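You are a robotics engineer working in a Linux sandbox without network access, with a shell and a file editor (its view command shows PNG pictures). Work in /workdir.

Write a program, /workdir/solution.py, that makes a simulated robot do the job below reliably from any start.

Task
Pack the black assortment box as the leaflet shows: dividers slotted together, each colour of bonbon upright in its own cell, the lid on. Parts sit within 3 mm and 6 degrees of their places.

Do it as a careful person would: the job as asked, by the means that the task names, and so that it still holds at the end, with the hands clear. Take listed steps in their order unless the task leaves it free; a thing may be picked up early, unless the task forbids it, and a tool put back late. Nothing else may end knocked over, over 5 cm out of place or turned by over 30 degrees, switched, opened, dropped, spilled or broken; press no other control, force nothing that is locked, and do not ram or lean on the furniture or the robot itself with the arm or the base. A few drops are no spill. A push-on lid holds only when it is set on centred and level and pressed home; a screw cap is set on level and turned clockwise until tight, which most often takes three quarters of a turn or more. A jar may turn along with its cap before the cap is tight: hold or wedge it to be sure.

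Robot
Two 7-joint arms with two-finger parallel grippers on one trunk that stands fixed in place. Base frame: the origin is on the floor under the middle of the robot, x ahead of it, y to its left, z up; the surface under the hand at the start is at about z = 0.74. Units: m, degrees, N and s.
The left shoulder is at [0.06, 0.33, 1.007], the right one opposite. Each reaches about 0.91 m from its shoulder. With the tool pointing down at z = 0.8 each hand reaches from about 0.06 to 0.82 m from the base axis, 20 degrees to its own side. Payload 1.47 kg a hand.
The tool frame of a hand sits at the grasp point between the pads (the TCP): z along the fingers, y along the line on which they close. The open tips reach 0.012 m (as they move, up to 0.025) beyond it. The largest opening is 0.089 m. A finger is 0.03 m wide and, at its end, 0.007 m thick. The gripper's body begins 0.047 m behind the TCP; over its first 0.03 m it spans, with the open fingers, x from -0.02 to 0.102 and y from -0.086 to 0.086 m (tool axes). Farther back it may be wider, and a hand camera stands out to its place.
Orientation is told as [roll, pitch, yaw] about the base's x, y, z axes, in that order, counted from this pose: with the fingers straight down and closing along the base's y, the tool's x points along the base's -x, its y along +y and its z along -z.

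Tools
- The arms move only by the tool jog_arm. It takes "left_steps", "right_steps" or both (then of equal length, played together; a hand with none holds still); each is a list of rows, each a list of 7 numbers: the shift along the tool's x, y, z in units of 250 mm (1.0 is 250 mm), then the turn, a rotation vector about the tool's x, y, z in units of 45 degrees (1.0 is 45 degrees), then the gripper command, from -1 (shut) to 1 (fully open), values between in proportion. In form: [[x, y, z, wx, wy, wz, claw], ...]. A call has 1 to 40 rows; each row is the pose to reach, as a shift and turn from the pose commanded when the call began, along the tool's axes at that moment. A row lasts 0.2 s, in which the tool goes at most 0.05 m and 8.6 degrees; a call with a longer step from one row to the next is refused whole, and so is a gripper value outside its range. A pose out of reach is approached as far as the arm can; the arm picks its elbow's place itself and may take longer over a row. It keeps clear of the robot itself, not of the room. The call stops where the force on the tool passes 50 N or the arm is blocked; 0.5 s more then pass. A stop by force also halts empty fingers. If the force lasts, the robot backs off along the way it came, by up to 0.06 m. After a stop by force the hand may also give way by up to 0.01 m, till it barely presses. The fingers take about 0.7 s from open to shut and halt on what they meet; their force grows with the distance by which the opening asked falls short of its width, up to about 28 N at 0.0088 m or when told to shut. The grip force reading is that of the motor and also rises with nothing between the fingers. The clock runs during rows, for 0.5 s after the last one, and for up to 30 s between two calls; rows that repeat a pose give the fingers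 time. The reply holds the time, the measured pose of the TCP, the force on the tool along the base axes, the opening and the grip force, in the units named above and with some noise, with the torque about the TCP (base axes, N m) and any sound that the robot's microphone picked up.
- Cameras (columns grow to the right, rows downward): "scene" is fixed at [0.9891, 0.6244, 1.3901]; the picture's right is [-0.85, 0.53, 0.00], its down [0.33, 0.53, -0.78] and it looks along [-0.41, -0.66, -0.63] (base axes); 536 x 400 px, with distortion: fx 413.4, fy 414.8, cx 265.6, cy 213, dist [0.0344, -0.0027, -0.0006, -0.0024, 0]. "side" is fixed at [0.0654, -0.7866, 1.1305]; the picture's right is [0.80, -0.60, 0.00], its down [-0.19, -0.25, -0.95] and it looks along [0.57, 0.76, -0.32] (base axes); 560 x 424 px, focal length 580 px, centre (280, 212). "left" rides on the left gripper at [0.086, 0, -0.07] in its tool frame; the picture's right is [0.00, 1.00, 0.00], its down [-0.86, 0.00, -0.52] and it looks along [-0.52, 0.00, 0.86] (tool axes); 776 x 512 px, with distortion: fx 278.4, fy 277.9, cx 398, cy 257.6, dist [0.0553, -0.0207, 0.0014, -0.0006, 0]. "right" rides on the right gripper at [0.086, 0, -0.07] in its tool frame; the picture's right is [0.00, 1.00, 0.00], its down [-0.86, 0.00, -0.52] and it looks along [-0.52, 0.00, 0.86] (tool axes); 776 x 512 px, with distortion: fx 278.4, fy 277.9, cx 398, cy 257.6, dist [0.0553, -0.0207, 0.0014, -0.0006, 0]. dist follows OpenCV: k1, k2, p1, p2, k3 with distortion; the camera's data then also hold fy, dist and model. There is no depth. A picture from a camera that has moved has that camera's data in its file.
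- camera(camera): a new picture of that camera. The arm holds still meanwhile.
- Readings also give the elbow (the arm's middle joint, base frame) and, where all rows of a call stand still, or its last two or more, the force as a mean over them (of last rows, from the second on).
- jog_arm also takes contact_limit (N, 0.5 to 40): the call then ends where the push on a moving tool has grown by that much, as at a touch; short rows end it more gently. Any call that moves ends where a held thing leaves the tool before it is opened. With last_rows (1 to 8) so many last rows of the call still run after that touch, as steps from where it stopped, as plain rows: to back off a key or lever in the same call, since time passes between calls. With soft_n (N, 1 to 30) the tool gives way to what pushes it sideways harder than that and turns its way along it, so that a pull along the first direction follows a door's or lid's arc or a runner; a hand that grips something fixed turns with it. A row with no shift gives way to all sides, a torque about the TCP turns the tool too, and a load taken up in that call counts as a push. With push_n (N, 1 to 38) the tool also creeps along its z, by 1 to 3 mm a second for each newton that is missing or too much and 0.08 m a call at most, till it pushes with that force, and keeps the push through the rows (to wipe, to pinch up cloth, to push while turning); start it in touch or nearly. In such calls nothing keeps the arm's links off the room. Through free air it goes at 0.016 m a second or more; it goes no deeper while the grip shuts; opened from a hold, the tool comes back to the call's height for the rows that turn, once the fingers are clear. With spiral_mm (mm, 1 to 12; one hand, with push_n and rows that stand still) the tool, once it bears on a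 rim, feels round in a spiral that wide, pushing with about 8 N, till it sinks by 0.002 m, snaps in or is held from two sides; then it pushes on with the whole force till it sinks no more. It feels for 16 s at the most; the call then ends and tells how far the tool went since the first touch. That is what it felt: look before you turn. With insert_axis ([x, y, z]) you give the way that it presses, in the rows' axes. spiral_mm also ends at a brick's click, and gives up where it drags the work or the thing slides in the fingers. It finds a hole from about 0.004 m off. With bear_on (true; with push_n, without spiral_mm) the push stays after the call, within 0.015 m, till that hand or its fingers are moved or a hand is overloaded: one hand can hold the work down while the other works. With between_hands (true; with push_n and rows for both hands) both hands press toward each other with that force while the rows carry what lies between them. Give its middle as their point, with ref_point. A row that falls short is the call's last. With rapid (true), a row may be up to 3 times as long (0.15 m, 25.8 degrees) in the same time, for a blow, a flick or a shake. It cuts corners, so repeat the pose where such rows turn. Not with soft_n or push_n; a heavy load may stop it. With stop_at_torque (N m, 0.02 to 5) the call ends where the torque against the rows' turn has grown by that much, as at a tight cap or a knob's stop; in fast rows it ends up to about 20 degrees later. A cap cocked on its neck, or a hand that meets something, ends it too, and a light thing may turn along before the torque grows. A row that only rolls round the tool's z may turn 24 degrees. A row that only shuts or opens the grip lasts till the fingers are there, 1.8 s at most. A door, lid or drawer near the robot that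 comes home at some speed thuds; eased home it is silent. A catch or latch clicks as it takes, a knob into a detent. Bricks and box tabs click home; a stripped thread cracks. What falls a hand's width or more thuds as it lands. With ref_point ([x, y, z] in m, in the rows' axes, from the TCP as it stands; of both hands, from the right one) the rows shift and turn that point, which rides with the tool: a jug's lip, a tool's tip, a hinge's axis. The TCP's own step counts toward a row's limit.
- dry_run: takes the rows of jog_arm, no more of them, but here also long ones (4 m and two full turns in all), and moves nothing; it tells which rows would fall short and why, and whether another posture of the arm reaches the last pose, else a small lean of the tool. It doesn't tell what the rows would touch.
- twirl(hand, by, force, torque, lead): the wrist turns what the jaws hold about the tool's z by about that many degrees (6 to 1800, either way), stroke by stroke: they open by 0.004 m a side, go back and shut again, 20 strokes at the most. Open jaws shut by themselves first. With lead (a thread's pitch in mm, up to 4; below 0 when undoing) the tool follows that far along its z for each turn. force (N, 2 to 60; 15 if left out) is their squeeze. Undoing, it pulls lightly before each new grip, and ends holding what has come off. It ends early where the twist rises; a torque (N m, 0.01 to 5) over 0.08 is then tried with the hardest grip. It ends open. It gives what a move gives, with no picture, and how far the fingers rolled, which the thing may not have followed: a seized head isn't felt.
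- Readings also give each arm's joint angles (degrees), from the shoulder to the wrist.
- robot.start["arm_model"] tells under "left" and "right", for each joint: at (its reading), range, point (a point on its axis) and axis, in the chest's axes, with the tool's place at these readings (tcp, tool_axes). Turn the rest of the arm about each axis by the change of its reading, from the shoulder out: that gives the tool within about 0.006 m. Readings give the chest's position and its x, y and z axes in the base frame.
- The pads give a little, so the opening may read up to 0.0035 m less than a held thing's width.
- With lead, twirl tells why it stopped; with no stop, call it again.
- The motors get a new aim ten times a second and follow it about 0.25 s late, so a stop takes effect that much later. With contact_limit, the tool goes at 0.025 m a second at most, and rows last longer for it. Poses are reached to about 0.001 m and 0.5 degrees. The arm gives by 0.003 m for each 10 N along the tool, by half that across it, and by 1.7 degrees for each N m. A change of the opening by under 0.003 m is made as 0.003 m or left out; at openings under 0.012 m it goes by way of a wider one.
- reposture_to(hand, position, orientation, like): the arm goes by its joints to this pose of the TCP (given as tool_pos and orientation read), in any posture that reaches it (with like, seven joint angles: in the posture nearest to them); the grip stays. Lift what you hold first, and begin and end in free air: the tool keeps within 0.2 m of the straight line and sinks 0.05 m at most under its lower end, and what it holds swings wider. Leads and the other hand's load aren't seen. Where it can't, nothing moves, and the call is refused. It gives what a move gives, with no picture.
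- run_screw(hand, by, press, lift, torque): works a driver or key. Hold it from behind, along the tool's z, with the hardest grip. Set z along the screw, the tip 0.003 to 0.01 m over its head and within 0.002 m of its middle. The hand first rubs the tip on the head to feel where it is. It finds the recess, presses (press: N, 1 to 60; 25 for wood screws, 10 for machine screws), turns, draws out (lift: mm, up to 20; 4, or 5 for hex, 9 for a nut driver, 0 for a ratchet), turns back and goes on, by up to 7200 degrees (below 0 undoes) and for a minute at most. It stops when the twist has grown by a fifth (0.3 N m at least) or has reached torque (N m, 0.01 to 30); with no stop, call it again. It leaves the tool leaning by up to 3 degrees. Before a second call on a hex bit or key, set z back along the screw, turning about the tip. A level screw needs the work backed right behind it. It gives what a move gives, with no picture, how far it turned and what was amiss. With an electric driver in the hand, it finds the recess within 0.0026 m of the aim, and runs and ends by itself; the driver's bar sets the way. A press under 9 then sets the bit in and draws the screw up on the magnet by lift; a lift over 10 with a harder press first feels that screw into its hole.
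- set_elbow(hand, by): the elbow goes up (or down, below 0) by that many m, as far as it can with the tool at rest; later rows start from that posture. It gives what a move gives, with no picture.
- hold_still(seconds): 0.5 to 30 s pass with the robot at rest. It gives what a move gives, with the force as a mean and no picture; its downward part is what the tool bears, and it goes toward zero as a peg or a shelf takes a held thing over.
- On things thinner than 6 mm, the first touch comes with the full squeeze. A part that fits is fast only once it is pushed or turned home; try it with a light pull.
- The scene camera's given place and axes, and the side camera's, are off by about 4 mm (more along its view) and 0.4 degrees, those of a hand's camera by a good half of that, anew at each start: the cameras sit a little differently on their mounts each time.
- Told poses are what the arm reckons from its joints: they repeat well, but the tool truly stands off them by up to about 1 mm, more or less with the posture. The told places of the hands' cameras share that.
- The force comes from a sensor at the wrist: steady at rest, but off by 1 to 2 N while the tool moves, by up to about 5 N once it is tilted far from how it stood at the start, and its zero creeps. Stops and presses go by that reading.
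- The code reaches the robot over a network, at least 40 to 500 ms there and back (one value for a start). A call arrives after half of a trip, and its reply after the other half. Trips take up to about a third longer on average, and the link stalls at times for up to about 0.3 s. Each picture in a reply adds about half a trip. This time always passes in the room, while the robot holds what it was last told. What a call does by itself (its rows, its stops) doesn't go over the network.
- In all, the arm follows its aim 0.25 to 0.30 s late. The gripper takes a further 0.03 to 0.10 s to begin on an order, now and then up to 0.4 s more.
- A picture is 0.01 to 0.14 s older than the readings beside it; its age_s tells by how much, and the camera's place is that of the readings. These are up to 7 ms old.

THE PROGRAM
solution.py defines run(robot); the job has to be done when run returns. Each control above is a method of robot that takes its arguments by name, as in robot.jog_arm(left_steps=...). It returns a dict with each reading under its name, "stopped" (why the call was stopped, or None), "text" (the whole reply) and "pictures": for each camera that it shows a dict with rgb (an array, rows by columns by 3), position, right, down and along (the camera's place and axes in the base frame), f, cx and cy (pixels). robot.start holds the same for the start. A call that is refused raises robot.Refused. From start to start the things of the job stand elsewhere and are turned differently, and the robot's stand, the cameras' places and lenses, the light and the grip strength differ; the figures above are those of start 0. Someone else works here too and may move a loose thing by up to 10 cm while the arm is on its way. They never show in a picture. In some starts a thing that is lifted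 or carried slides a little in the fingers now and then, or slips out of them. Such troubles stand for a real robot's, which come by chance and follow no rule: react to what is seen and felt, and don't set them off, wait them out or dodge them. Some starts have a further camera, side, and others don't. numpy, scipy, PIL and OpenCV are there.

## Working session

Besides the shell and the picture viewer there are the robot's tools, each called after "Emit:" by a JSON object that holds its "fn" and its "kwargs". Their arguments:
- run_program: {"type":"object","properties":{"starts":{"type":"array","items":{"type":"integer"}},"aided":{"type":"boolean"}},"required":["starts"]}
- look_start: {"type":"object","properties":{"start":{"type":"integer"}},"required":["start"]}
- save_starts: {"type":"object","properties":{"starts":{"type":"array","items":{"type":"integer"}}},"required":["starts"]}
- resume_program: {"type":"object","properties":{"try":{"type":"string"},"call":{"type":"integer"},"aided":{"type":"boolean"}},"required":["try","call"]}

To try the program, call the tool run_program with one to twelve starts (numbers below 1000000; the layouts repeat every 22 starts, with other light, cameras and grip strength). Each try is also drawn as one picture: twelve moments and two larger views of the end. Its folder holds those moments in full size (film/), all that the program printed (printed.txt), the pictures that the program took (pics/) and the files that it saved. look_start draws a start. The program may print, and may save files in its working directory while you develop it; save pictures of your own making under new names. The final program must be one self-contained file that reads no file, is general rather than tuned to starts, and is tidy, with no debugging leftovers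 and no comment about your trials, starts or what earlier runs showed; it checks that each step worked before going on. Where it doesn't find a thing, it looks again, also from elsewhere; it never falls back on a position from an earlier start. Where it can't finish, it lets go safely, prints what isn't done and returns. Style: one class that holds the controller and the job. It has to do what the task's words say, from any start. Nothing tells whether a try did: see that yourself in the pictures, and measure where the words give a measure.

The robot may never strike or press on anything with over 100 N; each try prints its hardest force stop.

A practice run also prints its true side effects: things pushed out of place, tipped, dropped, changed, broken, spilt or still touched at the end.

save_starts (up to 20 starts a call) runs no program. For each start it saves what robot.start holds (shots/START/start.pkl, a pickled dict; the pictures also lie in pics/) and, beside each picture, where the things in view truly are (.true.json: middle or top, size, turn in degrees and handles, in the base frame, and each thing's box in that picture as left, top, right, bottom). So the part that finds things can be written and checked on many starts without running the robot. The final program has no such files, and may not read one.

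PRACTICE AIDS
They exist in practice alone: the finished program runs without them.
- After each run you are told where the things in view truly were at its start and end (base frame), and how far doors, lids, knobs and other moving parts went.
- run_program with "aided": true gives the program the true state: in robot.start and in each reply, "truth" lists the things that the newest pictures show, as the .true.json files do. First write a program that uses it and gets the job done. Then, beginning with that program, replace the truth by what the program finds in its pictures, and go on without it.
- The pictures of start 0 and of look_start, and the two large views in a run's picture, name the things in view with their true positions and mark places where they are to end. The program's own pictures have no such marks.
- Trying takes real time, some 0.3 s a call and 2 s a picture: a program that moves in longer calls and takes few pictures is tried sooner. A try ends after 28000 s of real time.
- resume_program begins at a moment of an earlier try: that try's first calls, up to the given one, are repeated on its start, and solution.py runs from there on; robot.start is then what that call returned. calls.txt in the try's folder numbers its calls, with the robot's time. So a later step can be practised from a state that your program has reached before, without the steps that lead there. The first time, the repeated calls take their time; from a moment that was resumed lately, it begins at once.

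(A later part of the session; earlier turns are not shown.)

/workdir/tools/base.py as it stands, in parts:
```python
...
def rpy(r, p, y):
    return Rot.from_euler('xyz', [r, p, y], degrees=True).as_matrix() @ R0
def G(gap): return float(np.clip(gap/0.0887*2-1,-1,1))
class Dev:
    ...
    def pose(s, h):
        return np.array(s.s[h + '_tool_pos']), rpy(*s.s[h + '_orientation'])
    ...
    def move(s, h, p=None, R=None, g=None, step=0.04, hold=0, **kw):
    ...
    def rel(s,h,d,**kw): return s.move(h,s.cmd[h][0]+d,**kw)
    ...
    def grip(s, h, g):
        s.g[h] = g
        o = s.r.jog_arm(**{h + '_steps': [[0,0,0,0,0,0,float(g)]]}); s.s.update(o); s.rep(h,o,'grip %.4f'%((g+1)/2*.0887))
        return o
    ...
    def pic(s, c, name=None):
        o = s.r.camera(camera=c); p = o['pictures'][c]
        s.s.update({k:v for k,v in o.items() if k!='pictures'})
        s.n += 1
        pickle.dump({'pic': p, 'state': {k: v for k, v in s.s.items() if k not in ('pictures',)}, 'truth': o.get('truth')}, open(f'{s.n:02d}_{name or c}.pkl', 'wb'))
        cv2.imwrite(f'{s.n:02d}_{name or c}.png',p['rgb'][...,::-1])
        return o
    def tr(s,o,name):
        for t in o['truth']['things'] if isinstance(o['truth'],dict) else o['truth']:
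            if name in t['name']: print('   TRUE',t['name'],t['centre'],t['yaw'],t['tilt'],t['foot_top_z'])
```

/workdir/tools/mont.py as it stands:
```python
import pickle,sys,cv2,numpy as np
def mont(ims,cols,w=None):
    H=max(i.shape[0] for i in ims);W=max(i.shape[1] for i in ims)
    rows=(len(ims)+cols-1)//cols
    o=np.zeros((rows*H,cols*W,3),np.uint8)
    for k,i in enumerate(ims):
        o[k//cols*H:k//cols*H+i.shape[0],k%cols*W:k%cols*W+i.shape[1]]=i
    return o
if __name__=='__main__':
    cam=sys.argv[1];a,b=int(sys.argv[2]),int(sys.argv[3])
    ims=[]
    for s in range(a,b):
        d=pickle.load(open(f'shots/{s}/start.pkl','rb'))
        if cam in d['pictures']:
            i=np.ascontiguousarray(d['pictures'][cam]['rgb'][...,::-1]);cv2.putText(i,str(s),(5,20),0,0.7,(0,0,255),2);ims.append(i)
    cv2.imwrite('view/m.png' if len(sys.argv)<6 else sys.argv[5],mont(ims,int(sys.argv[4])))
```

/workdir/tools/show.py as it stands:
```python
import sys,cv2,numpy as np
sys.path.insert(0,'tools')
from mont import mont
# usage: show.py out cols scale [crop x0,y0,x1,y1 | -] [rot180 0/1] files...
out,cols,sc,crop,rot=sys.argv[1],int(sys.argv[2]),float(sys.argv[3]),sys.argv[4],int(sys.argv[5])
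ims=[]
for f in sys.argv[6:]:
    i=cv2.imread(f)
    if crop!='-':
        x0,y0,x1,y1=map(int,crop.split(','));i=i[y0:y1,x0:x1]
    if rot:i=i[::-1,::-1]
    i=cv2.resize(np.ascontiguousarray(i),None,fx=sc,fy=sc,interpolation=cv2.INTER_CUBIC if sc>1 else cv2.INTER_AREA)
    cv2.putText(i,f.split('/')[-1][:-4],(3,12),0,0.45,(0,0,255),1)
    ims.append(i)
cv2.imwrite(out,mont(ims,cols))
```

View /workdir/view/b.png

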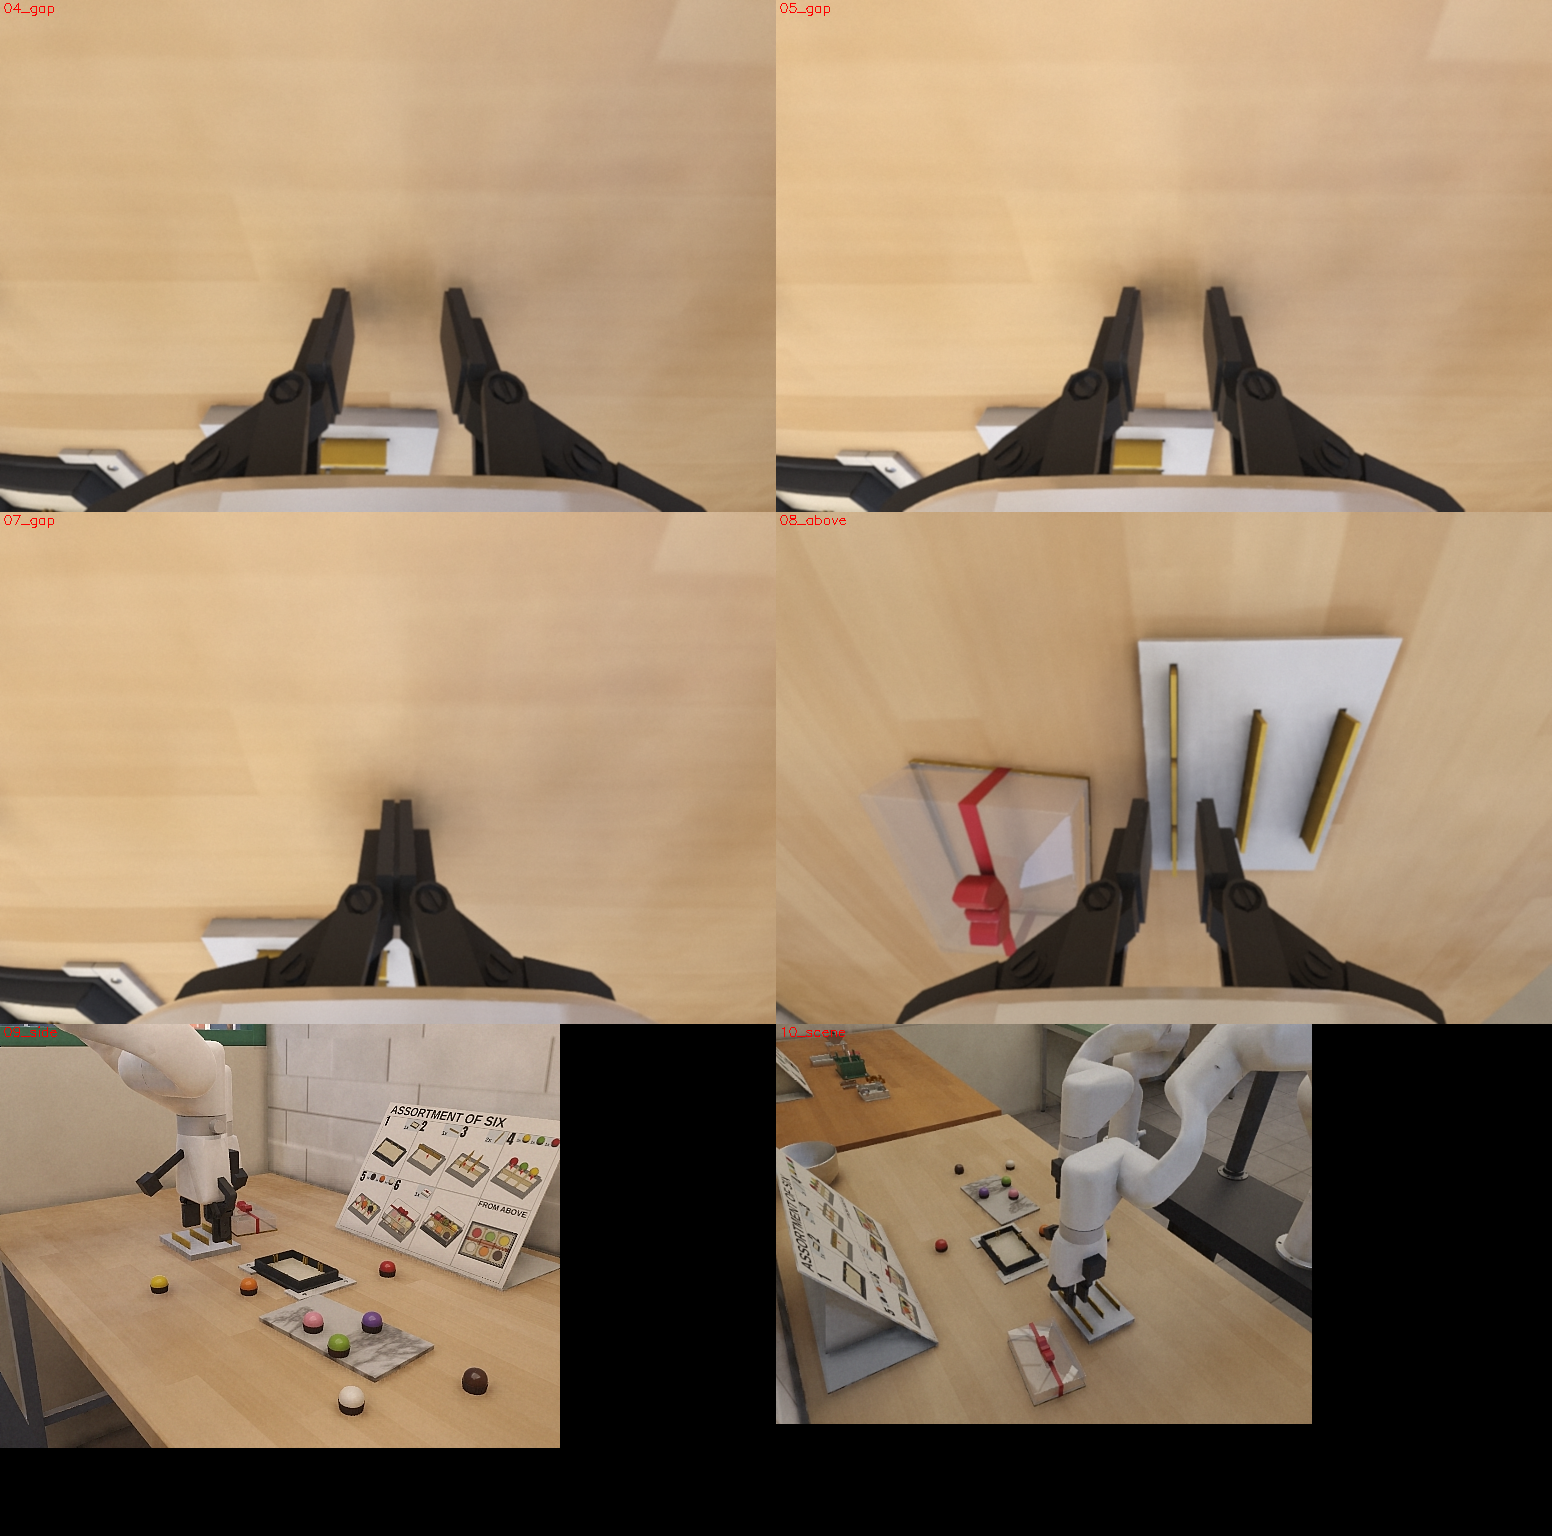

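```bash
cd /workdir; sed -i "s/o\['stopped'\] or '', 't', o\['t'\], \[l for l in o\['text'\].split('\\\\n') if not l.startswith(('left','right','t:','chest'))\] or '')/'t', o['t'], [l[:110] for l in o['text'].split('\\\\n') if not l.startswith(('left','right','t:','chest'))] or '')/" tools/base.py; grep -n "l\[:110\]" tools/base.py | cut -c1-50
cat >> tools/base.py <<'E'
def tip(gap): return 0.0251-0.05+np.sqrt(0.05**2-(gap/2-0.0105)**2)
def servo(d,h,p,R,tol=0.0004,n=4):
    p=np.array(p,float)
    d.move(h,p,R,hold=1)
    for _ in range(n):
        pm,Rm=d.pose(h); e=p-pm; w=Rot.from_matrix(R@Rm.T).as_rotvec()
        if np.abs(e[:2]).max()<tol and np.abs(w).max()<0.004: break
        d.move(h,d.cmd[h][0]+0.7*e,Rot.from_rotvec(0.7*w).as_matrix()@d.cmd[h][1],hold=1)
E
cp tools/base.py solution.py; cat >> solution.py <<'E'
def run(robot):
    d = Dev(robot); h='left'
    d.grip(h,G(0.02))
    R=rpy(0,0,88)
    d.move(h,[0.636,0.201,0.81],R)
    servo(d,h,[0.636,0.201,0.779],R); d.pic(h,'pre')
    d.grip(h,-1); d.tr(d.pic(h,'gripped'),'long')
    d.rel(h,np.array([0,0,0.015]),step=0.003); d.rel(h,np.array([0,0,0.025]))
    d.tr(d.pic(h,'lifted'),'long')
    R=rpy(0,0,90)
    d.move(h,[0.653,-0.04,0.82],R)
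    d.move('right',[0.46,-0.10,0.86],rpy(0,-25,0)); d.pic('right','sideview')
    servo(d,h,[0.653,-0.04,0.801],R); d.tr(d.pic(h,'over'),'long')
    for k in range(12):
        o=d.rel(h,np.array([0,0,-0.002]),step=0.001,contact_limit=4)
        if o['stopped']: break
    d.tr(d.pic(h,'in'),'long'); d.pic('right','sideview')
    d.grip(h,G(0.02)); d.tr(d.pic(h,'rel'),'long')
    d.rel(h,np.array([0,0,0.04])); d.tr(d.pic(h,'up'),'long')
E
```

```text
22:        print(h[0], tag, o[h + '_tool_pos'], o[
```

Emit:
{"fn": "run_program", "kwargs": {"starts": [0], "aided": true}}

```text
start 0: the program ran to its end; ended at 42 s after 35 calls; force stops 0; side effects: none; picture: runs/006_start0/film.png
truly, at the start (base frame, m): long divider middle [0.636, 0.201, 0.755], turned -92.0 degrees; short divider middle [0.556, 0.203, 0.755], turned -92.0 degrees; short divider middle [0.596, 0.202, 0.755], turned -92.0 degrees; lemon bonbon middle [0.432, 0.042, 0.753], turned 23.0 degrees; espresso bonbon middle [0.606, -0.443, 0.753], turned -84.0 degrees; cherry bonbon middle [0.786, -0.134, 0.753], turned -52.0 degrees; apricot bonbon middle [0.546, -0.053, 0.753], turned -141.0 degrees; coconut bonbon middle [0.462, -0.385, 0.753], turned -57.0 degrees; lime bonbon middle [0.523, -0.296, 0.761], turned -30.0 degrees; clear gift lid middle [0.745, 0.262, 0.766], turned -100.0 degrees; rose bonbon middle [0.538, -0.226, 0.761], turned -85.0 degrees; marble slab middle [0.572, -0.251, 0.744], turned -85.0 degrees; blueberry bonbon middle [0.605, -0.275, 0.761], turned -85.0 degrees; divider holder middle [0.596, 0.202, 0.746], turned -92.0 degrees; assortment box middle [0.653, -0.04, 0.751], turned -90.0 degrees
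truly, at the end (base frame, m): long divider middle [0.653, -0.041, 0.757], turned -90.0 degrees; short divider middle [0.556, 0.203, 0.755], turned -92.0 degrees; short divider middle [0.596, 0.202, 0.755], turned -92.0 degrees; lemon bonbon middle [0.432, 0.042, 0.753], turned 23.0 degrees; espresso bonbon middle [0.606, -0.443, 0.753], turned -84.0 degrees; cherry bonbon middle [0.786, -0.134, 0.753], turned -52.0 degrees; apricot bonbon middle [0.546, -0.053, 0.753], turned -141.0 degrees; coconut bonbon middle [0.462, -0.385, 0.753], turned -57.0 degrees; lime bonbon middle [0.523, -0.296, 0.761], turned -30.0 degrees; clear gift lid middle [0.745, 0.262, 0.766], turned -100.0 degrees; assortment box middle [0.653, -0.04, 0.751], turned -90.0 degrees; rose bonbon middle [0.538, -0.226, 0.761], turned -85.0 degrees; marble slab middle [0.572, -0.251, 0.744], turned -85.0 degrees; blueberry bonbon middle [0.605, -0.275, 0.761], turned -85.0 degrees; divider holder middle [0.596, 0.202, 0.746], turned -92.0 degrees; leaflet middle [0.983, -0.089, 0.873], turned -91.0 degrees
53, -0.04, 0.777] -90.0 0 [0.766, 0.789]
l move [0.6526, -0.0394, 0.7988] [-0.1, -0.1, 89.8] err [ 0.3  0.3 -0.1] [ 0.3 -0.2  0.1] F [0.1, 0.2, -0.2] T [-0.02, 0.02, 0.0] gap 0.0025 24.9 q7 -68.2 t 22.4 
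l move [0.6527, -0.0395, 0.7971] [-0.1, -0.1, 89.8] err [0.4 0.2 0.2] [ 0.3 -0.2  0.1] F [0.0, 0.2, -0.2] T [-0.03, 0.0, 0.0] gap 0.0025 24.3 q7 -68.2 t 23.7 
l move [0.653, -0.0395, 0.7953] [-0.1, -0.1, 89.8] err [0.7 0.2 0.4] [ 0.3 -0.2  0.1] F [0.0, 0.2, 0.0] T [-0.04, 0.01, 0.0] gap 0.0025 25.2 q7 -68.2 t 25.1 
l move [0.6531, -0.0395, 0.793] [-0.1, -0.1, 89.8] err [0.8 0.2 0.1] [ 0.3 -0.2  0.1] F [0.1, 0.1, 0.0] T [-0.01, 0.02, 0.0] gap 0.0025 24.5 q7 -68.2 t 26.5 
l move [0.6527, -0.0398, 0.7905] [-0.1, -0.1, 89.8] err [ 0.4 -0.1 -0.4] [ 0.3 -0.2  0.1] F [0.1, 0.1, -0.1] T [-0.01, 0.01, 0.0] gap 0.0025 24.5 q7 -69.0 t 27.9 
l move [0.6528, -0.0398, 0.7887] [0.0, -0.1, 89.8] err [ 0.5 -0.1 -0.2] [ 0.3 -0.1  0.1] F [-0.1, 0.2, 0.0] T [-0.02, -0.02, 0.0] gap 0.0025 24.6 q7 -69.0 t 29.3 
l move [0.6528, -0.0398, 0.7868] [-0.1, -0.1, 89.8] err [ 0.5 -0.1 -0.1] [ 0.3 -0.2  0.1] F [0.0, 0.2, 0.0] T [-0.02, -0.01, -0.01] gap 0.0025 24.1 q7 -69.0 t 30.7 
l move [0.6529, -0.0398, 0.7852] [0.0, -0.1, 89.8] err [ 0.6 -0.1  0.3] [ 0.3 -0.1  0.1] F [0.0, 0.2, 0.1] T [-0.03, 0.0, 0.0] gap 0.0025 23.8 q7 -69.0 t 32.1 
l move [0.6531, -0.0399, 0.7832] [-0.1, -0.1, 89.8] err [ 0.8 -0.2  0.3] [ 0.3 -0.2  0.1] F [-0.1, 0.2, 0.0] T [-0.03, -0.01, 0.0] gap 0.0025 24.5 q7 -69.0 t 33.4 
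l move [0.6529, -0.04, 0.7811] [-0.1, -0.1, 89.8] err [ 0.6 -0.3  0.2] [ 0.3 -0.2  0.1] F [0.0, 0.2, 0.0] T [-0.03, 0.0, 0.0] gap 0.0025 24.2 q7 -69.0 t 34.8 
l move [0.653, -0.0398, 0.7807] [0.1, 0.1, 89.8] err [ 0.7 -0.1  1.8] [ 0.1 -0.   0.1] F [-0.1, 0.4, 2.4] T [0.12, 0.0, 0.0] gap 0.0025 24.5 q7 -69.1 t 36.2 
l move [0.6534, -0.0399, 0.7805] [0.1, -0.1, 89.8] err [ 1.1 -0.2  3.6] [ 0.3 -0.   0.1] F [-0.6, 0.4, 4.8] T [0.26, 0.02, 0.04] gap 0.0025 24.4 q7 -68.9 t 37.6 
   TRUE long divider [0.653, -0.041, 0.757] -90.0 0 [0.746, 0.768]
l grip 0.0200 [0.6532, -0.0397, 0.7803] [0.1, -0.1, 89.8] err [0.9 0.  3.4] [ 0.3 -0.   0.1] F [0.0, 0.1, 0.1] T [-0.01, -0.01, 0.0] gap 0.0199 0.1 q7 -68.9 t 40.0 
   TRUE long divider [0.653, -0.041, 0.757] -90.0 0 [0.746, 0.768]
l move [0.6529, -0.0397, 0.8165] [0.1, -0.1, 89.8] err [ 0.6  0.  -0.4] [ 0.3 -0.   0.1] F [0.0, 0.3, -0.1] T [-0.03, 0.01, 0.0] gap 0.0199 0.2 q7 -68.3 t 41.6 
   TRUE long divider [0.653, -0.041, 0.757] -90.0 0 [0.746, 0.768]
```

```bash
cd /workdir; R=runs/006_start0; head -14 $R/printed.txt | cut -c1-170; python3 tools/show.py view/b.png 4 1.7 290,30,510,400 0 $R/01_pre.png $R/03_lifted.png $R/05_over.png $R/09_up.png;  python3 tools/show.py view/a.png 2 2.5 350,190,660,400 1 $R/04_sideview.png $R/07_sideview.png
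```

```text
l grip 0.0200 [0.4432, 0.1315, 1.0524] [0.0, 0.1, -0.1] err [-0.1  0.3 -0.2] [0. 0. 0.] F [0.1, 0.1, -0.1] T [-0.01, 0.01, 0.0] gap 0.0196 0.1 q7 -148.3 t 1.3 
l move [0.6371, 0.2006, 0.8103] [-0.1, 0.1, 88.0] err [ 1.1 -0.4  0.3] [-0.1 -0.1  0. ] F [0.4, -0.1, -0.2] T [0.01, 0.04, 0.02] gap 0.0196 0.1 q7 -95.6 t 4.5 
l move [0.636, 0.2014, 0.7782] [-0.1, -0.1, 88.1] err [ 0.   0.4 -0.8] [ 0.1 -0.1  0.1] F [-0.2, 0.1, 0.0] T [-0.01, -0.03, -0.01] gap 0.0196 0.1 q7 -96.4 t 5.7 
l grip 0.0000 [0.6361, 0.2013, 0.7786] [-0.2, -0.1, 88.1] err [ 0.1  0.3 -0.4] [ 0.1 -0.2  0.1] F [0.0, 0.0, 0.0] T [0.01, 0.0, 0.0] gap 0.0025 24.3 q7 -96.4 t 7.5 
   TRUE long divider [0.636, 0.201, 0.755] -92.0 0 [0.744, 0.766]
l move [0.6361, 0.2012, 0.7943] [-0.2, -0.1, 88.0] err [0.1 0.2 0.3] [ 0.1 -0.2 -0. ] F [-0.1, 0.1, 0.0] T [-0.02, -0.01, 0.0] gap 0.0025 24.4 q7 -96.4 t 9.9 
l move [0.6362, 0.2006, 0.8181] [-0.1, -0.2, 88.0] err [ 0.2 -0.4 -0.9] [ 0.2 -0.1 -0. ] F [-0.2, 0.2, -0.4] T [-0.02, -0.01, 0.01] gap 0.0025 24.1 q7 -95.3 t 10.9 
   TRUE long divider [0.637, 0.2, 0.795] -92.0 0 [0.784, 0.806]
l move [0.6536, -0.0402, 0.8204] [-0.1, 0.0, 89.8] err [ 0.6 -0.2  0.4] [-0.  -0.1 -0.2] F [-0.1, 0.0, 0.1] T [0.01, -0.02, 0.0] gap 0.0025 24.2 q7 -68.0 t 13.6 
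r move [0.4604, -0.1007, 0.86] [0.0, -24.7, 0.0] err [ 0.4 -0.7  0. ] [0.  0.3 0. ] F [0.2, 0.9, 0.2] T [-0.1, 0.04, -0.06] gap 0.0887 0.0 q7 -111.6 t 15.4 
l move [0.6535, -0.0395, 0.8002] [0.0, -0.1, 89.8] err [ 0.5  0.5 -0.8] [ 0.1 -0.  -0.2] F [-0.1, 0.1, -0.1] T [-0.01, -0.02, 0.01] gap 0.0025 24.7 q7 -68.2 t 17.0 
l move [0.6536, -0.04, 0.8019] [-0.1, -0.1, 90.3] err [0.9 0.4 0.3] [ 0.2 -0.1  0.2] F [0.0, 0.1, -0.2] T [-0.01, 0.01, 0.0] gap 0.0025 24.3 q7 -67.7 t 18.2 
l move [0.6529, -0.0409, 0.801] [-0.1, -0.1, 90.3] err [ 0.7 -0.5  0.1] [ 0.2 -0.2  0.4] F [0.2, 0.1, 0.0] T [-0.01, 0.03, 0.0] gap 0.0025 24.8 q7 -67.6 t 19.4 
l move [0.6528, -0.0396, 0.8008] [-0.1, -0.1, 89.8] err [ 0.5  0.1 -0.1] [ 0.3 -0.2  0.1] F [0.0, 0.0, 0.0] T [-0.01, 0.0, 0.0] gap 0.0025 24.5 q7 -68.2 t 20.6 
```

View /workdir/view/b.png

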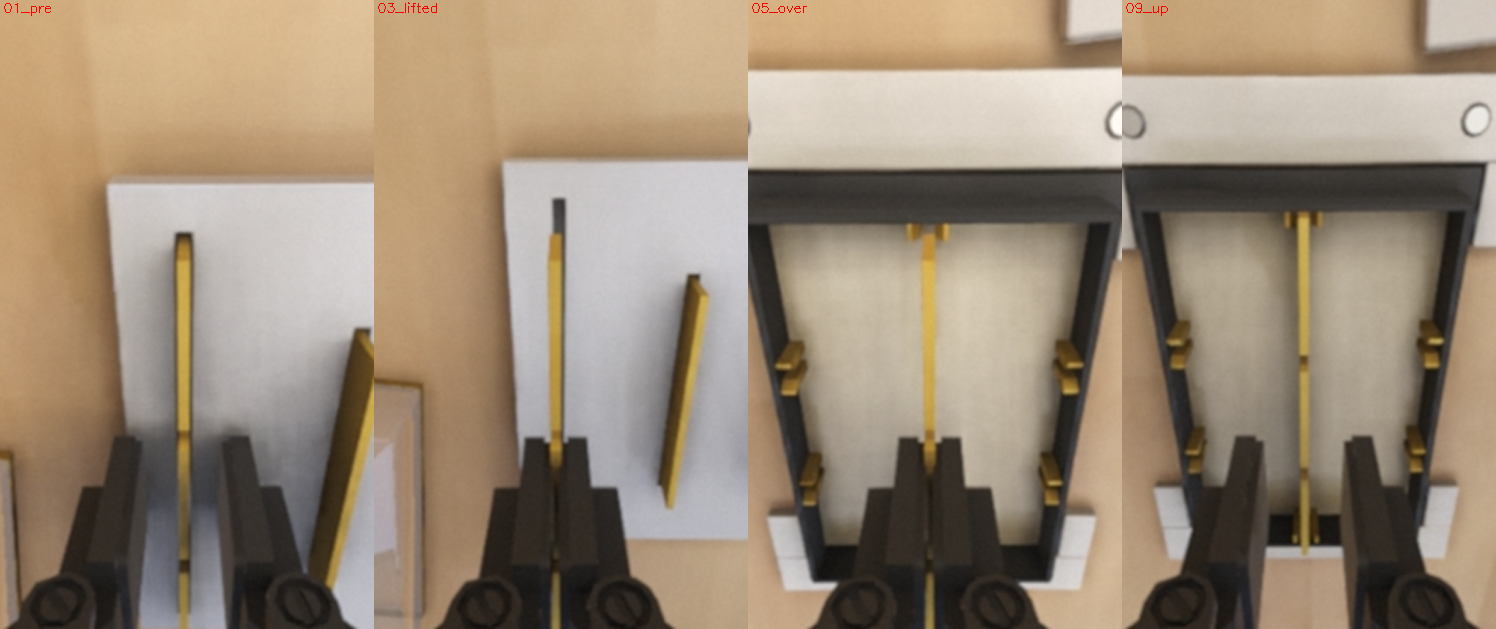

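View /workdir/view/a.png

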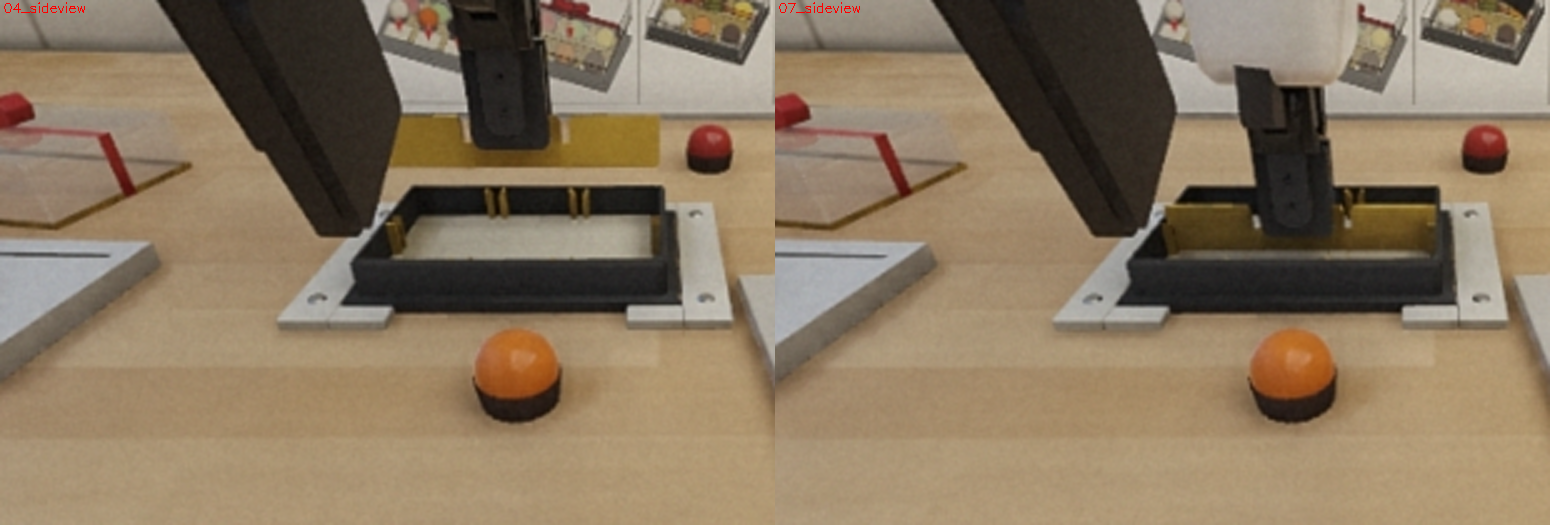

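```bash
cd /workdir; cp tools/base.py solution.py; cat >> solution.py <<'E'
def run(robot):
    d = Dev(robot); h='left'
    d.move('right',[0.44,-0.25,0.95],rpy(0,0,0))
    for k,(x,y) in enumerate([(0.596,0.202),(0.556,0.203)]):
        d.grip(h,G(0.02))
        R=rpy(0,0,88); off=0.019
        p=np.array([x,y,0])-off*R[:,0]
        d.move(h,p+[0,0,0.81],R)
        servo(d,h,p+[0,0,0.779],R)
        d.grip(h,-1)
        d.rel(h,np.array([0,0,0.015]),step=0.003); d.rel(h,np.array([0,0,0.025]))
        R=rpy(0,0,0); p=np.array([0.653,-0.04+(-0.021,0.021)[k],0])-off*R[:,0]
        d.move(h,p+[0,0,0.82],R)
        servo(d,h,p+[0,0,0.806],R); d.tr(d.pic(h,'over'),'short')
        d.rel(h,np.array([0,0,-0.028]),step=0.002,contact_limit=4)
        d.grip(h,G(0.012))
        d.rel(h,np.array([0,0,0.04])); d.tr(d.pic(h,'up'),'divider')
    d.move(h,[0.5,0.25,0.92],rpy(0,0,0))
    h='right'; R=rpy(0,0,0)
    for name,p,cell,zt,gap in [('lime',(0.523,-0.296,0.748),(0.021,0),0.010,0.024),('apricot',(0.546,-0.053,0.74),(-0.021,0),0.008,0.024),('coconut',(0.462,-0.385,0.74),(-0.021,0.042),0.012,0.022),('espresso',(0.606,-0.443,0.74),(-0.021,-0.042),0.0105,0.0)]:
        p=np.array(p)
        d.move(h,p+[0,0,0.08],R,g=G(0.045))
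        servo(d,h,p+[0,0,zt+0.025],R,tol=0.001); d.pic(h,'pre')
        d.grip(h,G(gap))
        d.rel(h,np.array([0,0,0.05]),step=0.01); d.tr(d.pic(h,'held'),name)
        c=np.array([0.653+cell[0],-0.04+cell[1],0])
        d.move(h,c+[0,0,0.82],R)
        servo(d,h,c+[0,0,0.768+0.0015+0.025],R,tol=0.0007); d.tr(d.pic(h,'low'),name)
        d.grip(h,G(0.034))
        d.rel(h,np.array([0,0,0.03])); d.tr(d.pic(h,'placed'),name)
    d.move(h,[0.45,-0.2,0.9],R)
    h='left'; R=rpy(0,0,80)
    d.move(h,[0.745,0.262,0.85],R,g=G(0.045)); d.pic(h,'lid')
    servo(d,h,[0.745,0.262,0.782+0.025],R,tol=0.001); d.pic(h,'lidpre')
    d.grip(h,-1); d.rel(h,np.array([0,0,0.05]),step=0.01); d.tr(d.pic(h,'lidheld'),'lid')
    R=rpy(0,0,90); d.move(h,[0.653,-0.04,0.857],R)
    servo(d,h,[0.653,-0.04,0.842],R);d.tr(d.pic(h,'lidover'),'lid')
    for k in range(14):
        o=d.rel(h,np.array([0,0,-0.003]),step=0.001,contact_limit=10)
        if o['stopped']: break
    d.tr(d.pic(h,'lidon'),'lid')
    d.rel(h,np.array([0,0,-0.01]),step=0.001,contact_limit=20)
    d.tr(d.pic(h,'lidon'),'lid')
    d.grip(h,G(0.045)); d.rel(h,np.array([0,0,0.05]));d.tr(d.pic(h,'lidon'),'')
E
cat runs/006_start0/calls.txt | tail -3
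```

```text
33 40.3 s camera
34 41.6 s jog_arm
35 41.9 s camera
```

Emit:
{"fn": "resume_program", "kwargs": {"try": "runs/006_start0", "call": 34, "aided": true}}

```text
start 0: the program ran to its end; ended at 210 s after 121 calls; force stops 0; side effects: assort espresso broken; picture: runs/007_start0/film.png
truly, at the start (base frame, m): long divider middle [0.636, 0.201, 0.755], turned -92.0 degrees; short divider middle [0.556, 0.203, 0.755], turned -92.0 degrees; short divider middle [0.596, 0.202, 0.755], turned -92.0 degrees; lemon bonbon middle [0.432, 0.042, 0.753], turned 23.0 degrees; espresso bonbon middle [0.606, -0.443, 0.753], turned -84.0 degrees; cherry bonbon middle [0.786, -0.134, 0.753], turned -52.0 degrees; apricot bonbon middle [0.546, -0.053, 0.753], turned -141.0 degrees; coconut bonbon middle [0.462, -0.385, 0.753], turned -57.0 degrees; lime bonbon middle [0.523, -0.296, 0.761], turned -30.0 degrees; clear gift lid middle [0.745, 0.262, 0.766], turned -100.0 degrees; rose bonbon middle [0.538, -0.226, 0.761], turned -85.0 degrees; marble slab middle [0.572, -0.251, 0.744], turned -85.0 degrees; blueberry bonbon middle [0.605, -0.275, 0.761], turned -85.0 degrees; divider holder middle [0.596, 0.202, 0.746], turned -92.0 degrees; assortment box middle [0.653, -0.04, 0.751], turned -90.0 degrees
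truly, at the end (base frame, m): long divider middle [0.654, -0.041, 0.757], turned -90.0 degrees; short divider middle [0.654, -0.02, 0.757], turned 180.0 degrees; short divider middle [0.654, -0.062, 0.757], turned 180.0 degrees; lemon bonbon middle [0.432, 0.042, 0.753], turned 23.0 degrees; espresso bonbon middle [0.634, -0.084, 0.759], turned -75.0 degrees; cherry bonbon middle [0.786, -0.134, 0.753], turned -52.0 degrees; apricot bonbon middle [0.633, -0.042, 0.759], turned -140.0 degrees; coconut bonbon middle [0.634, 0.0, 0.759], turned -50.0 degrees; lime bonbon middle [0.677, -0.042, 0.759], turned -24.0 degrees; clear gift lid middle [0.655, -0.041, 0.772], turned -90.0 degrees; assortment box middle [0.654, -0.041, 0.751], turned -90.0 degrees; rose bonbon middle [0.538, -0.226, 0.761], turned -85.0 degrees; marble slab middle [0.572, -0.251, 0.744], turned -85.0 degrees; blueberry bonbon middle [0.605, -0.275, 0.761], turned -85.0 degrees; divider holder middle [0.596, 0.202, 0.746], turned -92.0 degrees; leaflet middle [0.983, -0.089, 0.873], turned -91.0 degrees
6533, -0.0402, 0.8126] [0.0, -0.1, 90.0] err [ 0.2 -0.8  1.2] [0.1 0.1 0. ] F [-0.1, -0.1, 1.4] T [0.09, -0.04, 0.01] gap 0.0181 27.7 q7 -61.2 t 195.6 
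l move [0.6534, -0.0402, 0.8125] [0.0, 0.0, 90.0] err [ 0.3 -0.8  4.1] [0.  0.1 0. ] F [0.5, -0.3, 5.4] T [0.08, 0.07, 0.0] gap 0.0181 28.6 q7 -61.3 t 197.2 
l move [0.6535, -0.0402, 0.8125] [0.0, 0.1, 90.0] err [ 0.4 -0.8  7.1] [-0.1  0.1 -0. ] F [-1.5, 1.0, 9.2] T [0.08, 0.14, 0.01] gap 0.0181 27.9 q7 -61.3 t 198.8 
l move [0.6538, -0.0403, 0.8125] [-0.1, 0.1, 90.0] err [ 0.7 -0.9 10.1] [-0.1 -0.   0. ] F [-3.5, 2.3, 13.1] T [0.09, 0.19, 0.01] gap 0.0181 27.4 q7 -61.3 t 200.4 
l move [0.6545, -0.0406, 0.8126] [-0.3, 0.3, 89.9] err [ 1.4 -1.2 13.2] [-0.3 -0.2 -0.1] F [-4.0, 2.5, 16.6] T [0.1, 0.18, -0.01] gap 0.0181 28.0 q7 -61.3 t 202.2 
   TRUE clear gift lid [0.655, -0.041, 0.772] -90.0 0 [0.746, 0.798]
l move [0.6548, -0.0415, 0.809] [-0.3, 0.4, 90.0] err [ 1.7 -2.1 19.6] [-0.4 -0.2  0. ] F [-9.3, 5.6, 25.3] T [0.11, 0.29, 0.0] gap 0.0181 27.4 q7 -62.3 t 205.6 
   TRUE clear gift lid [0.655, -0.041, 0.772] -90.0 0 [0.746, 0.798]
l grip 0.0450 [0.6546, -0.0413, 0.809] [-0.3, 0.3, 90.0] err [ 1.5 -1.9 19.6] [-0.3 -0.2  0. ] F [0.4, 0.2, 0.2] T [-0.03, 0.05, 0.0] gap 0.0448 0.1 q7 -62.3 t 208.0 
l move [0.6526, -0.0395, 0.8392] [-0.1, 0.2, 89.9] err [-0.5 -0.1 -0.2] [-0.2 -0.  -0.1] F [0.1, 0.2, 0.1] T [-0.03, 0.03, 0.0] gap 0.0448 0.0 q7 -62.1 t 210.0 
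   TRUE long divider [0.654, -0.041, 0.757] -90.0 0 [0.746, 0.768]
   TRUE short divider [0.654, -0.02, 0.757] 180.0 0 [0.746, 0.768]
   TRUE short divider [0.654, -0.062, 0.757] 180.0 0 [0.746, 0.768]
   TRUE lemon bonbon [0.432, 0.042, 0.753] 23.0 0 [0.74, 0.765]
   TRUE espresso bonbon [0.634, -0.084, 0.759] -75.0 0 [0.746, 0.771]
   TRUE cherry bonbon [0.786, -0.134, 0.753] -52.0 0 [0.74, 0.765]
   TRUE apricot bonbon [0.633, -0.042, 0.759] -140.0 0 [0.746, 0.771]
   TRUE coconut bonbon [0.634, 0.0, 0.759] -50.0 0 [0.746, 0.771]
   TRUE lime bonbon [0.677, -0.042, 0.759] -24.0 0 [0.746, 0.771]
   TRUE clear gift lid [0.655, -0.041, 0.772] -90.0 0 [0.746, 0.798]
   TRUE assortment box [0.654, -0.041, 0.751] -90.0 0 [0.74, 0.762]
   TRUE rose bonbon [0.538, -0.226, 0.761] -85.0 0 [0.748, 0.773]
   TRUE marble slab [0.572, -0.251, 0.744] -85.0 0 [0.74, 0.748]
   TRUE blueberry bonbon [0.605, -0.275, 0.761] -85.0 0 [0.748, 0.773]
   TRUE divider holder [0.596, 0.202, 0.746] -92.0 0 [0.74, 0.752]
   TRUE leaflet [0.983, -0.089, 0.873] -91.0 0 [0.74, 1.005]
```

```bash
cd /workdir; R=runs/007_start0; grep -E "grip|TRUE|stopped" $R/printed.txt | head -52 | sed -E 's/err \[[^]]*\] \[[^]]*\]//; s/q7.*t /t /' | cut -c1-150; ls $R/*.png | xargs -n1 basename | tr '\n' ' '
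```

```text
l grip 0.0200 [0.6528, -0.04, 0.8167] [0.1, -0.1, 89.8]  F [0.0, 0.2, 0.0] T [-0.02, 0.01, 0.0] gap 0.0199 0.0 t 44.4 
l grip 0.0000 [0.5964, 0.2209, 0.7779] [0.1, 0.3, 88.0]  F [0.0, 0.2, 0.1] T [-0.02, 0.01, -0.01] gap 0.0025 24.0 t 49.1 
   TRUE short divider [0.556, 0.203, 0.755] -92.0 0 [0.744, 0.766]
   TRUE short divider [0.651, -0.059, 0.783] -180.0 0 [0.772, 0.794]
l move [0.6705, -0.059, 0.8014] [-0.2, -0.1, 0.2]  F [-0.1, 0.3, 0.8] T [-0.04, -0.01, 0.0] gap 0.0025 24.5 t hand): the force on the tool changed by 
l grip 0.0120 [0.6699, -0.0595, 0.8013] [-0.2, -0.1, 0.2]  F [0.0, 0.1, 0.1] T [-0.02, 0.0, 0.0] gap 0.012 0.1 t 65.0 
   TRUE long divider [0.653, -0.041, 0.757] -90.0 0 [0.746, 0.768]
   TRUE short divider [0.556, 0.203, 0.755] -92.0 0 [0.744, 0.766]
   TRUE short divider [0.653, -0.061, 0.757] 180.0 1 [0.746, 0.768]
   TRUE divider holder [0.596, 0.202, 0.746] -92.0 0 [0.74, 0.752]
l grip 0.0200 [0.6684, -0.0584, 0.8415] [-0.4, -0.3, 0.2]  F [0.0, 0.2, 0.0] T [-0.03, 0.0, 0.0] gap 0.0199 0.0 t 68.0 
l grip 0.0000 [0.5565, 0.2226, 0.7785] [-0.2, 0.1, 87.7]  F [0.2, 0.2, 0.3] T [-0.03, 0.03, 0.01] gap 0.0025 24.5 t 78.5 
   TRUE short divider [0.653, -0.019, 0.783] 180.0 0 [0.772, 0.794]
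   TRUE short divider [0.653, -0.061, 0.757] 180.0 1 [0.746, 0.768]
l grip 0.0120 [0.6723, -0.0195, 0.7779] [-0.1, -0.3, -0.1]  F [0.1, 0.2, 0.1] T [-0.03, 0.03, 0.0] gap 0.012 0.0 t 96.0 
   TRUE long divider [0.653, -0.041, 0.757] -90.0 0 [0.746, 0.768]
   TRUE short divider [0.653, -0.019, 0.757] 180.0 0 [0.746, 0.768]
   TRUE short divider [0.653, -0.061, 0.757] 180.0 0 [0.746, 0.768]
   TRUE divider holder [0.596, 0.202, 0.746] -92.0 0 [0.74, 0.752]
r grip 0.0240 [0.5223, -0.2956, 0.784] [0.0, -0.2, -0.1]  F [-0.2, 0.5, 0.8] T [-0.05, -0.01, 0.0] gap 0.0272 6.5 t 104.9 
   TRUE lime bonbon [0.524, -0.296, 0.811] -30.0 0 [0.798, 0.824]
   TRUE lime bonbon [0.676, -0.041, 0.772] -30.0 0 [0.759, 0.785]
r grip 0.0340 [0.6742, -0.0401, 0.7954] [0.0, -0.2, -0.1]  F [0.0, 0.1, 0.4] T [-0.02, 0.0, 0.01] gap 0.0336 0.1 t 114.0 
   TRUE lime bonbon [0.676, -0.041, 0.759] -24.0 0 [0.746, 0.771]
r grip 0.0240 [0.5455, -0.0533, 0.7739] [0.0, -0.2, -0.1]  F [-0.2, 0.2, 1.2] T [-0.03, -0.02, 0.0] gap 0.0276 8.3 t 120.0 
   TRUE apricot bonbon [0.546, -0.054, 0.803] -140.0 0 [0.79, 0.815]
   TRUE apricot bonbon [0.632, -0.041, 0.774] -140.0 0 [0.761, 0.787]
r grip 0.0340 [0.6321, -0.0396, 0.7957] [0.0, -0.2, -0.1]  F [-0.1, 0.5, 0.7] T [-0.07, -0.01, 0.0] gap 0.0336 0.1 t 126.5 
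   TRUE apricot bonbon [0.632, -0.041, 0.759] -140.0 0 [0.746, 0.771]
r grip 0.0220 [0.4611, -0.3848, 0.7782] [-0.1, -0.2, -0.1]  F [-0.1, 0.3, 0.7] T [-0.06, -0.01, -0.01] gap 0.026 10.0 t 133.9 
   TRUE coconut bonbon [0.461, -0.385, 0.803] -57.0 0 [0.79, 0.816]
   TRUE coconut bonbon [0.633, 0.001, 0.77] -57.0 0 [0.757, 0.783]
r grip 0.0340 [0.6317, 0.0016, 0.7956] [0.0, -0.2, -0.1]  F [0.1, 0.3, 0.5] T [-0.03, 0.02, -0.01] gap 0.0344 0.0 t 143.6 
   TRUE coconut bonbon [0.633, 0.001, 0.759] -50.0 0 [0.746, 0.771]
r grip 0.0000 [0.6054, -0.4432, 0.7774] [0.0, -0.2, -0.1]  F [-0.1, 0.4, 0.5] T [-0.06, -0.03, 0.01] gap 0.0207 27.9 t 151.4 
   TRUE espresso bonbon [0.606, -0.444, 0.802] -84.0 0 [0.79, 0.815]
   TRUE espresso bonbon [0.633, -0.083, 0.771] -84.0 0 [0.758, 0.783]
r grip 0.0340 [0.6317, -0.0818, 0.7953] [0.0, -0.2, -0.1]  F [0.0, 0.1, 0.6] T [-0.02, 0.0, 0.0] gap 0.0336 0.1 t 160.9 
   TRUE espresso bonbon [0.633, -0.083, 0.759] -75.0 0 [0.746, 0.771]
l grip 0.0000 [0.7447, 0.2615, 0.8066] [-0.1, -0.2, 79.9]  F [0.3, 0.4, 0.2] T [-0.06, 0.05, -0.01] gap 0.0181 28.3 t 172.2 
   TRUE clear gift lid [0.745, 0.262, 0.816] -100.0 0 [0.79, 0.842]
   TRUE clear gift lid [0.653, -0.04, 0.8] -90.0 0 [0.774, 0.827]
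   TRUE clear gift lid [0.655, -0.041, 0.772] -90.0 0 [0.746, 0.798]
   TRUE clear gift lid [0.655, -0.041, 0.772] -90.0 0 [0.746, 0.798]
l grip 0.0450 [0.6546, -0.0413, 0.809] [-0.3, 0.3, 90.0]  F [0.4, 0.2, 0.2] T [-0.03, 0.05, 0.0] gap 0.0448 0.1 t 208.0 
   TRUE long divider [0.654, -0.041, 0.757] -90.0 0 [0.746, 0.768]
   TRUE short divider [0.654, -0.02, 0.757] 180.0 0 [0.746, 0.768]
   TRUE short divider [0.654, -0.062, 0.757] 180.0 0 [0.746, 0.768]
   TRUE lemon bonbon [0.432, 0.042, 0.753] 23.0 0 [0.74, 0.765]
   TRUE espresso bonbon [0.634, -0.084, 0.759] -75.0 0 [0.746, 0.771]
   TRUE cherry bonbon [0.786, -0.134, 0.753] -52.0 0 [0.74, 0.765]
   TRUE apricot bonbon [0.633, -0.042, 0.759] -140.0 0 [0.746, 0.771]
01_over.png 02_up.png 03_over.png 04_up.png 05_pre.png 06_held.png 07_low.png 08_placed.png 09_pre.png 10_held.png 11_low.png 12_placed.png 13_pre.png 14_held.png 15_low.png 16_placed.png 17_pre.png 18_held.png 19_low.png 20_placed.png 21_lid.png 22_lidpre.png 23_lidheld.png 24_lidover.png 25_lidon.png 26_lidon.png 27_lidon.png film.png 
```

```bash
cd /workdir; R=runs/007_start0; python3 tools/show.py view/b.png 4 1.75 290,150,510,400 0 $R/01_over.png $R/04_up.png $R/05_pre.png $R/06_held.png $R/15_low.png $R/20_placed.png $R/24_lidover.png $R/27_lidon.png; python3 tools/show.py view/a.png 4 2.4 180,290,340,450 0 shots/{0,3,7,12}/pics/000_left.png shots/{0,3,7,12}/pics/000_right.png
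```

```text
(no output)
```

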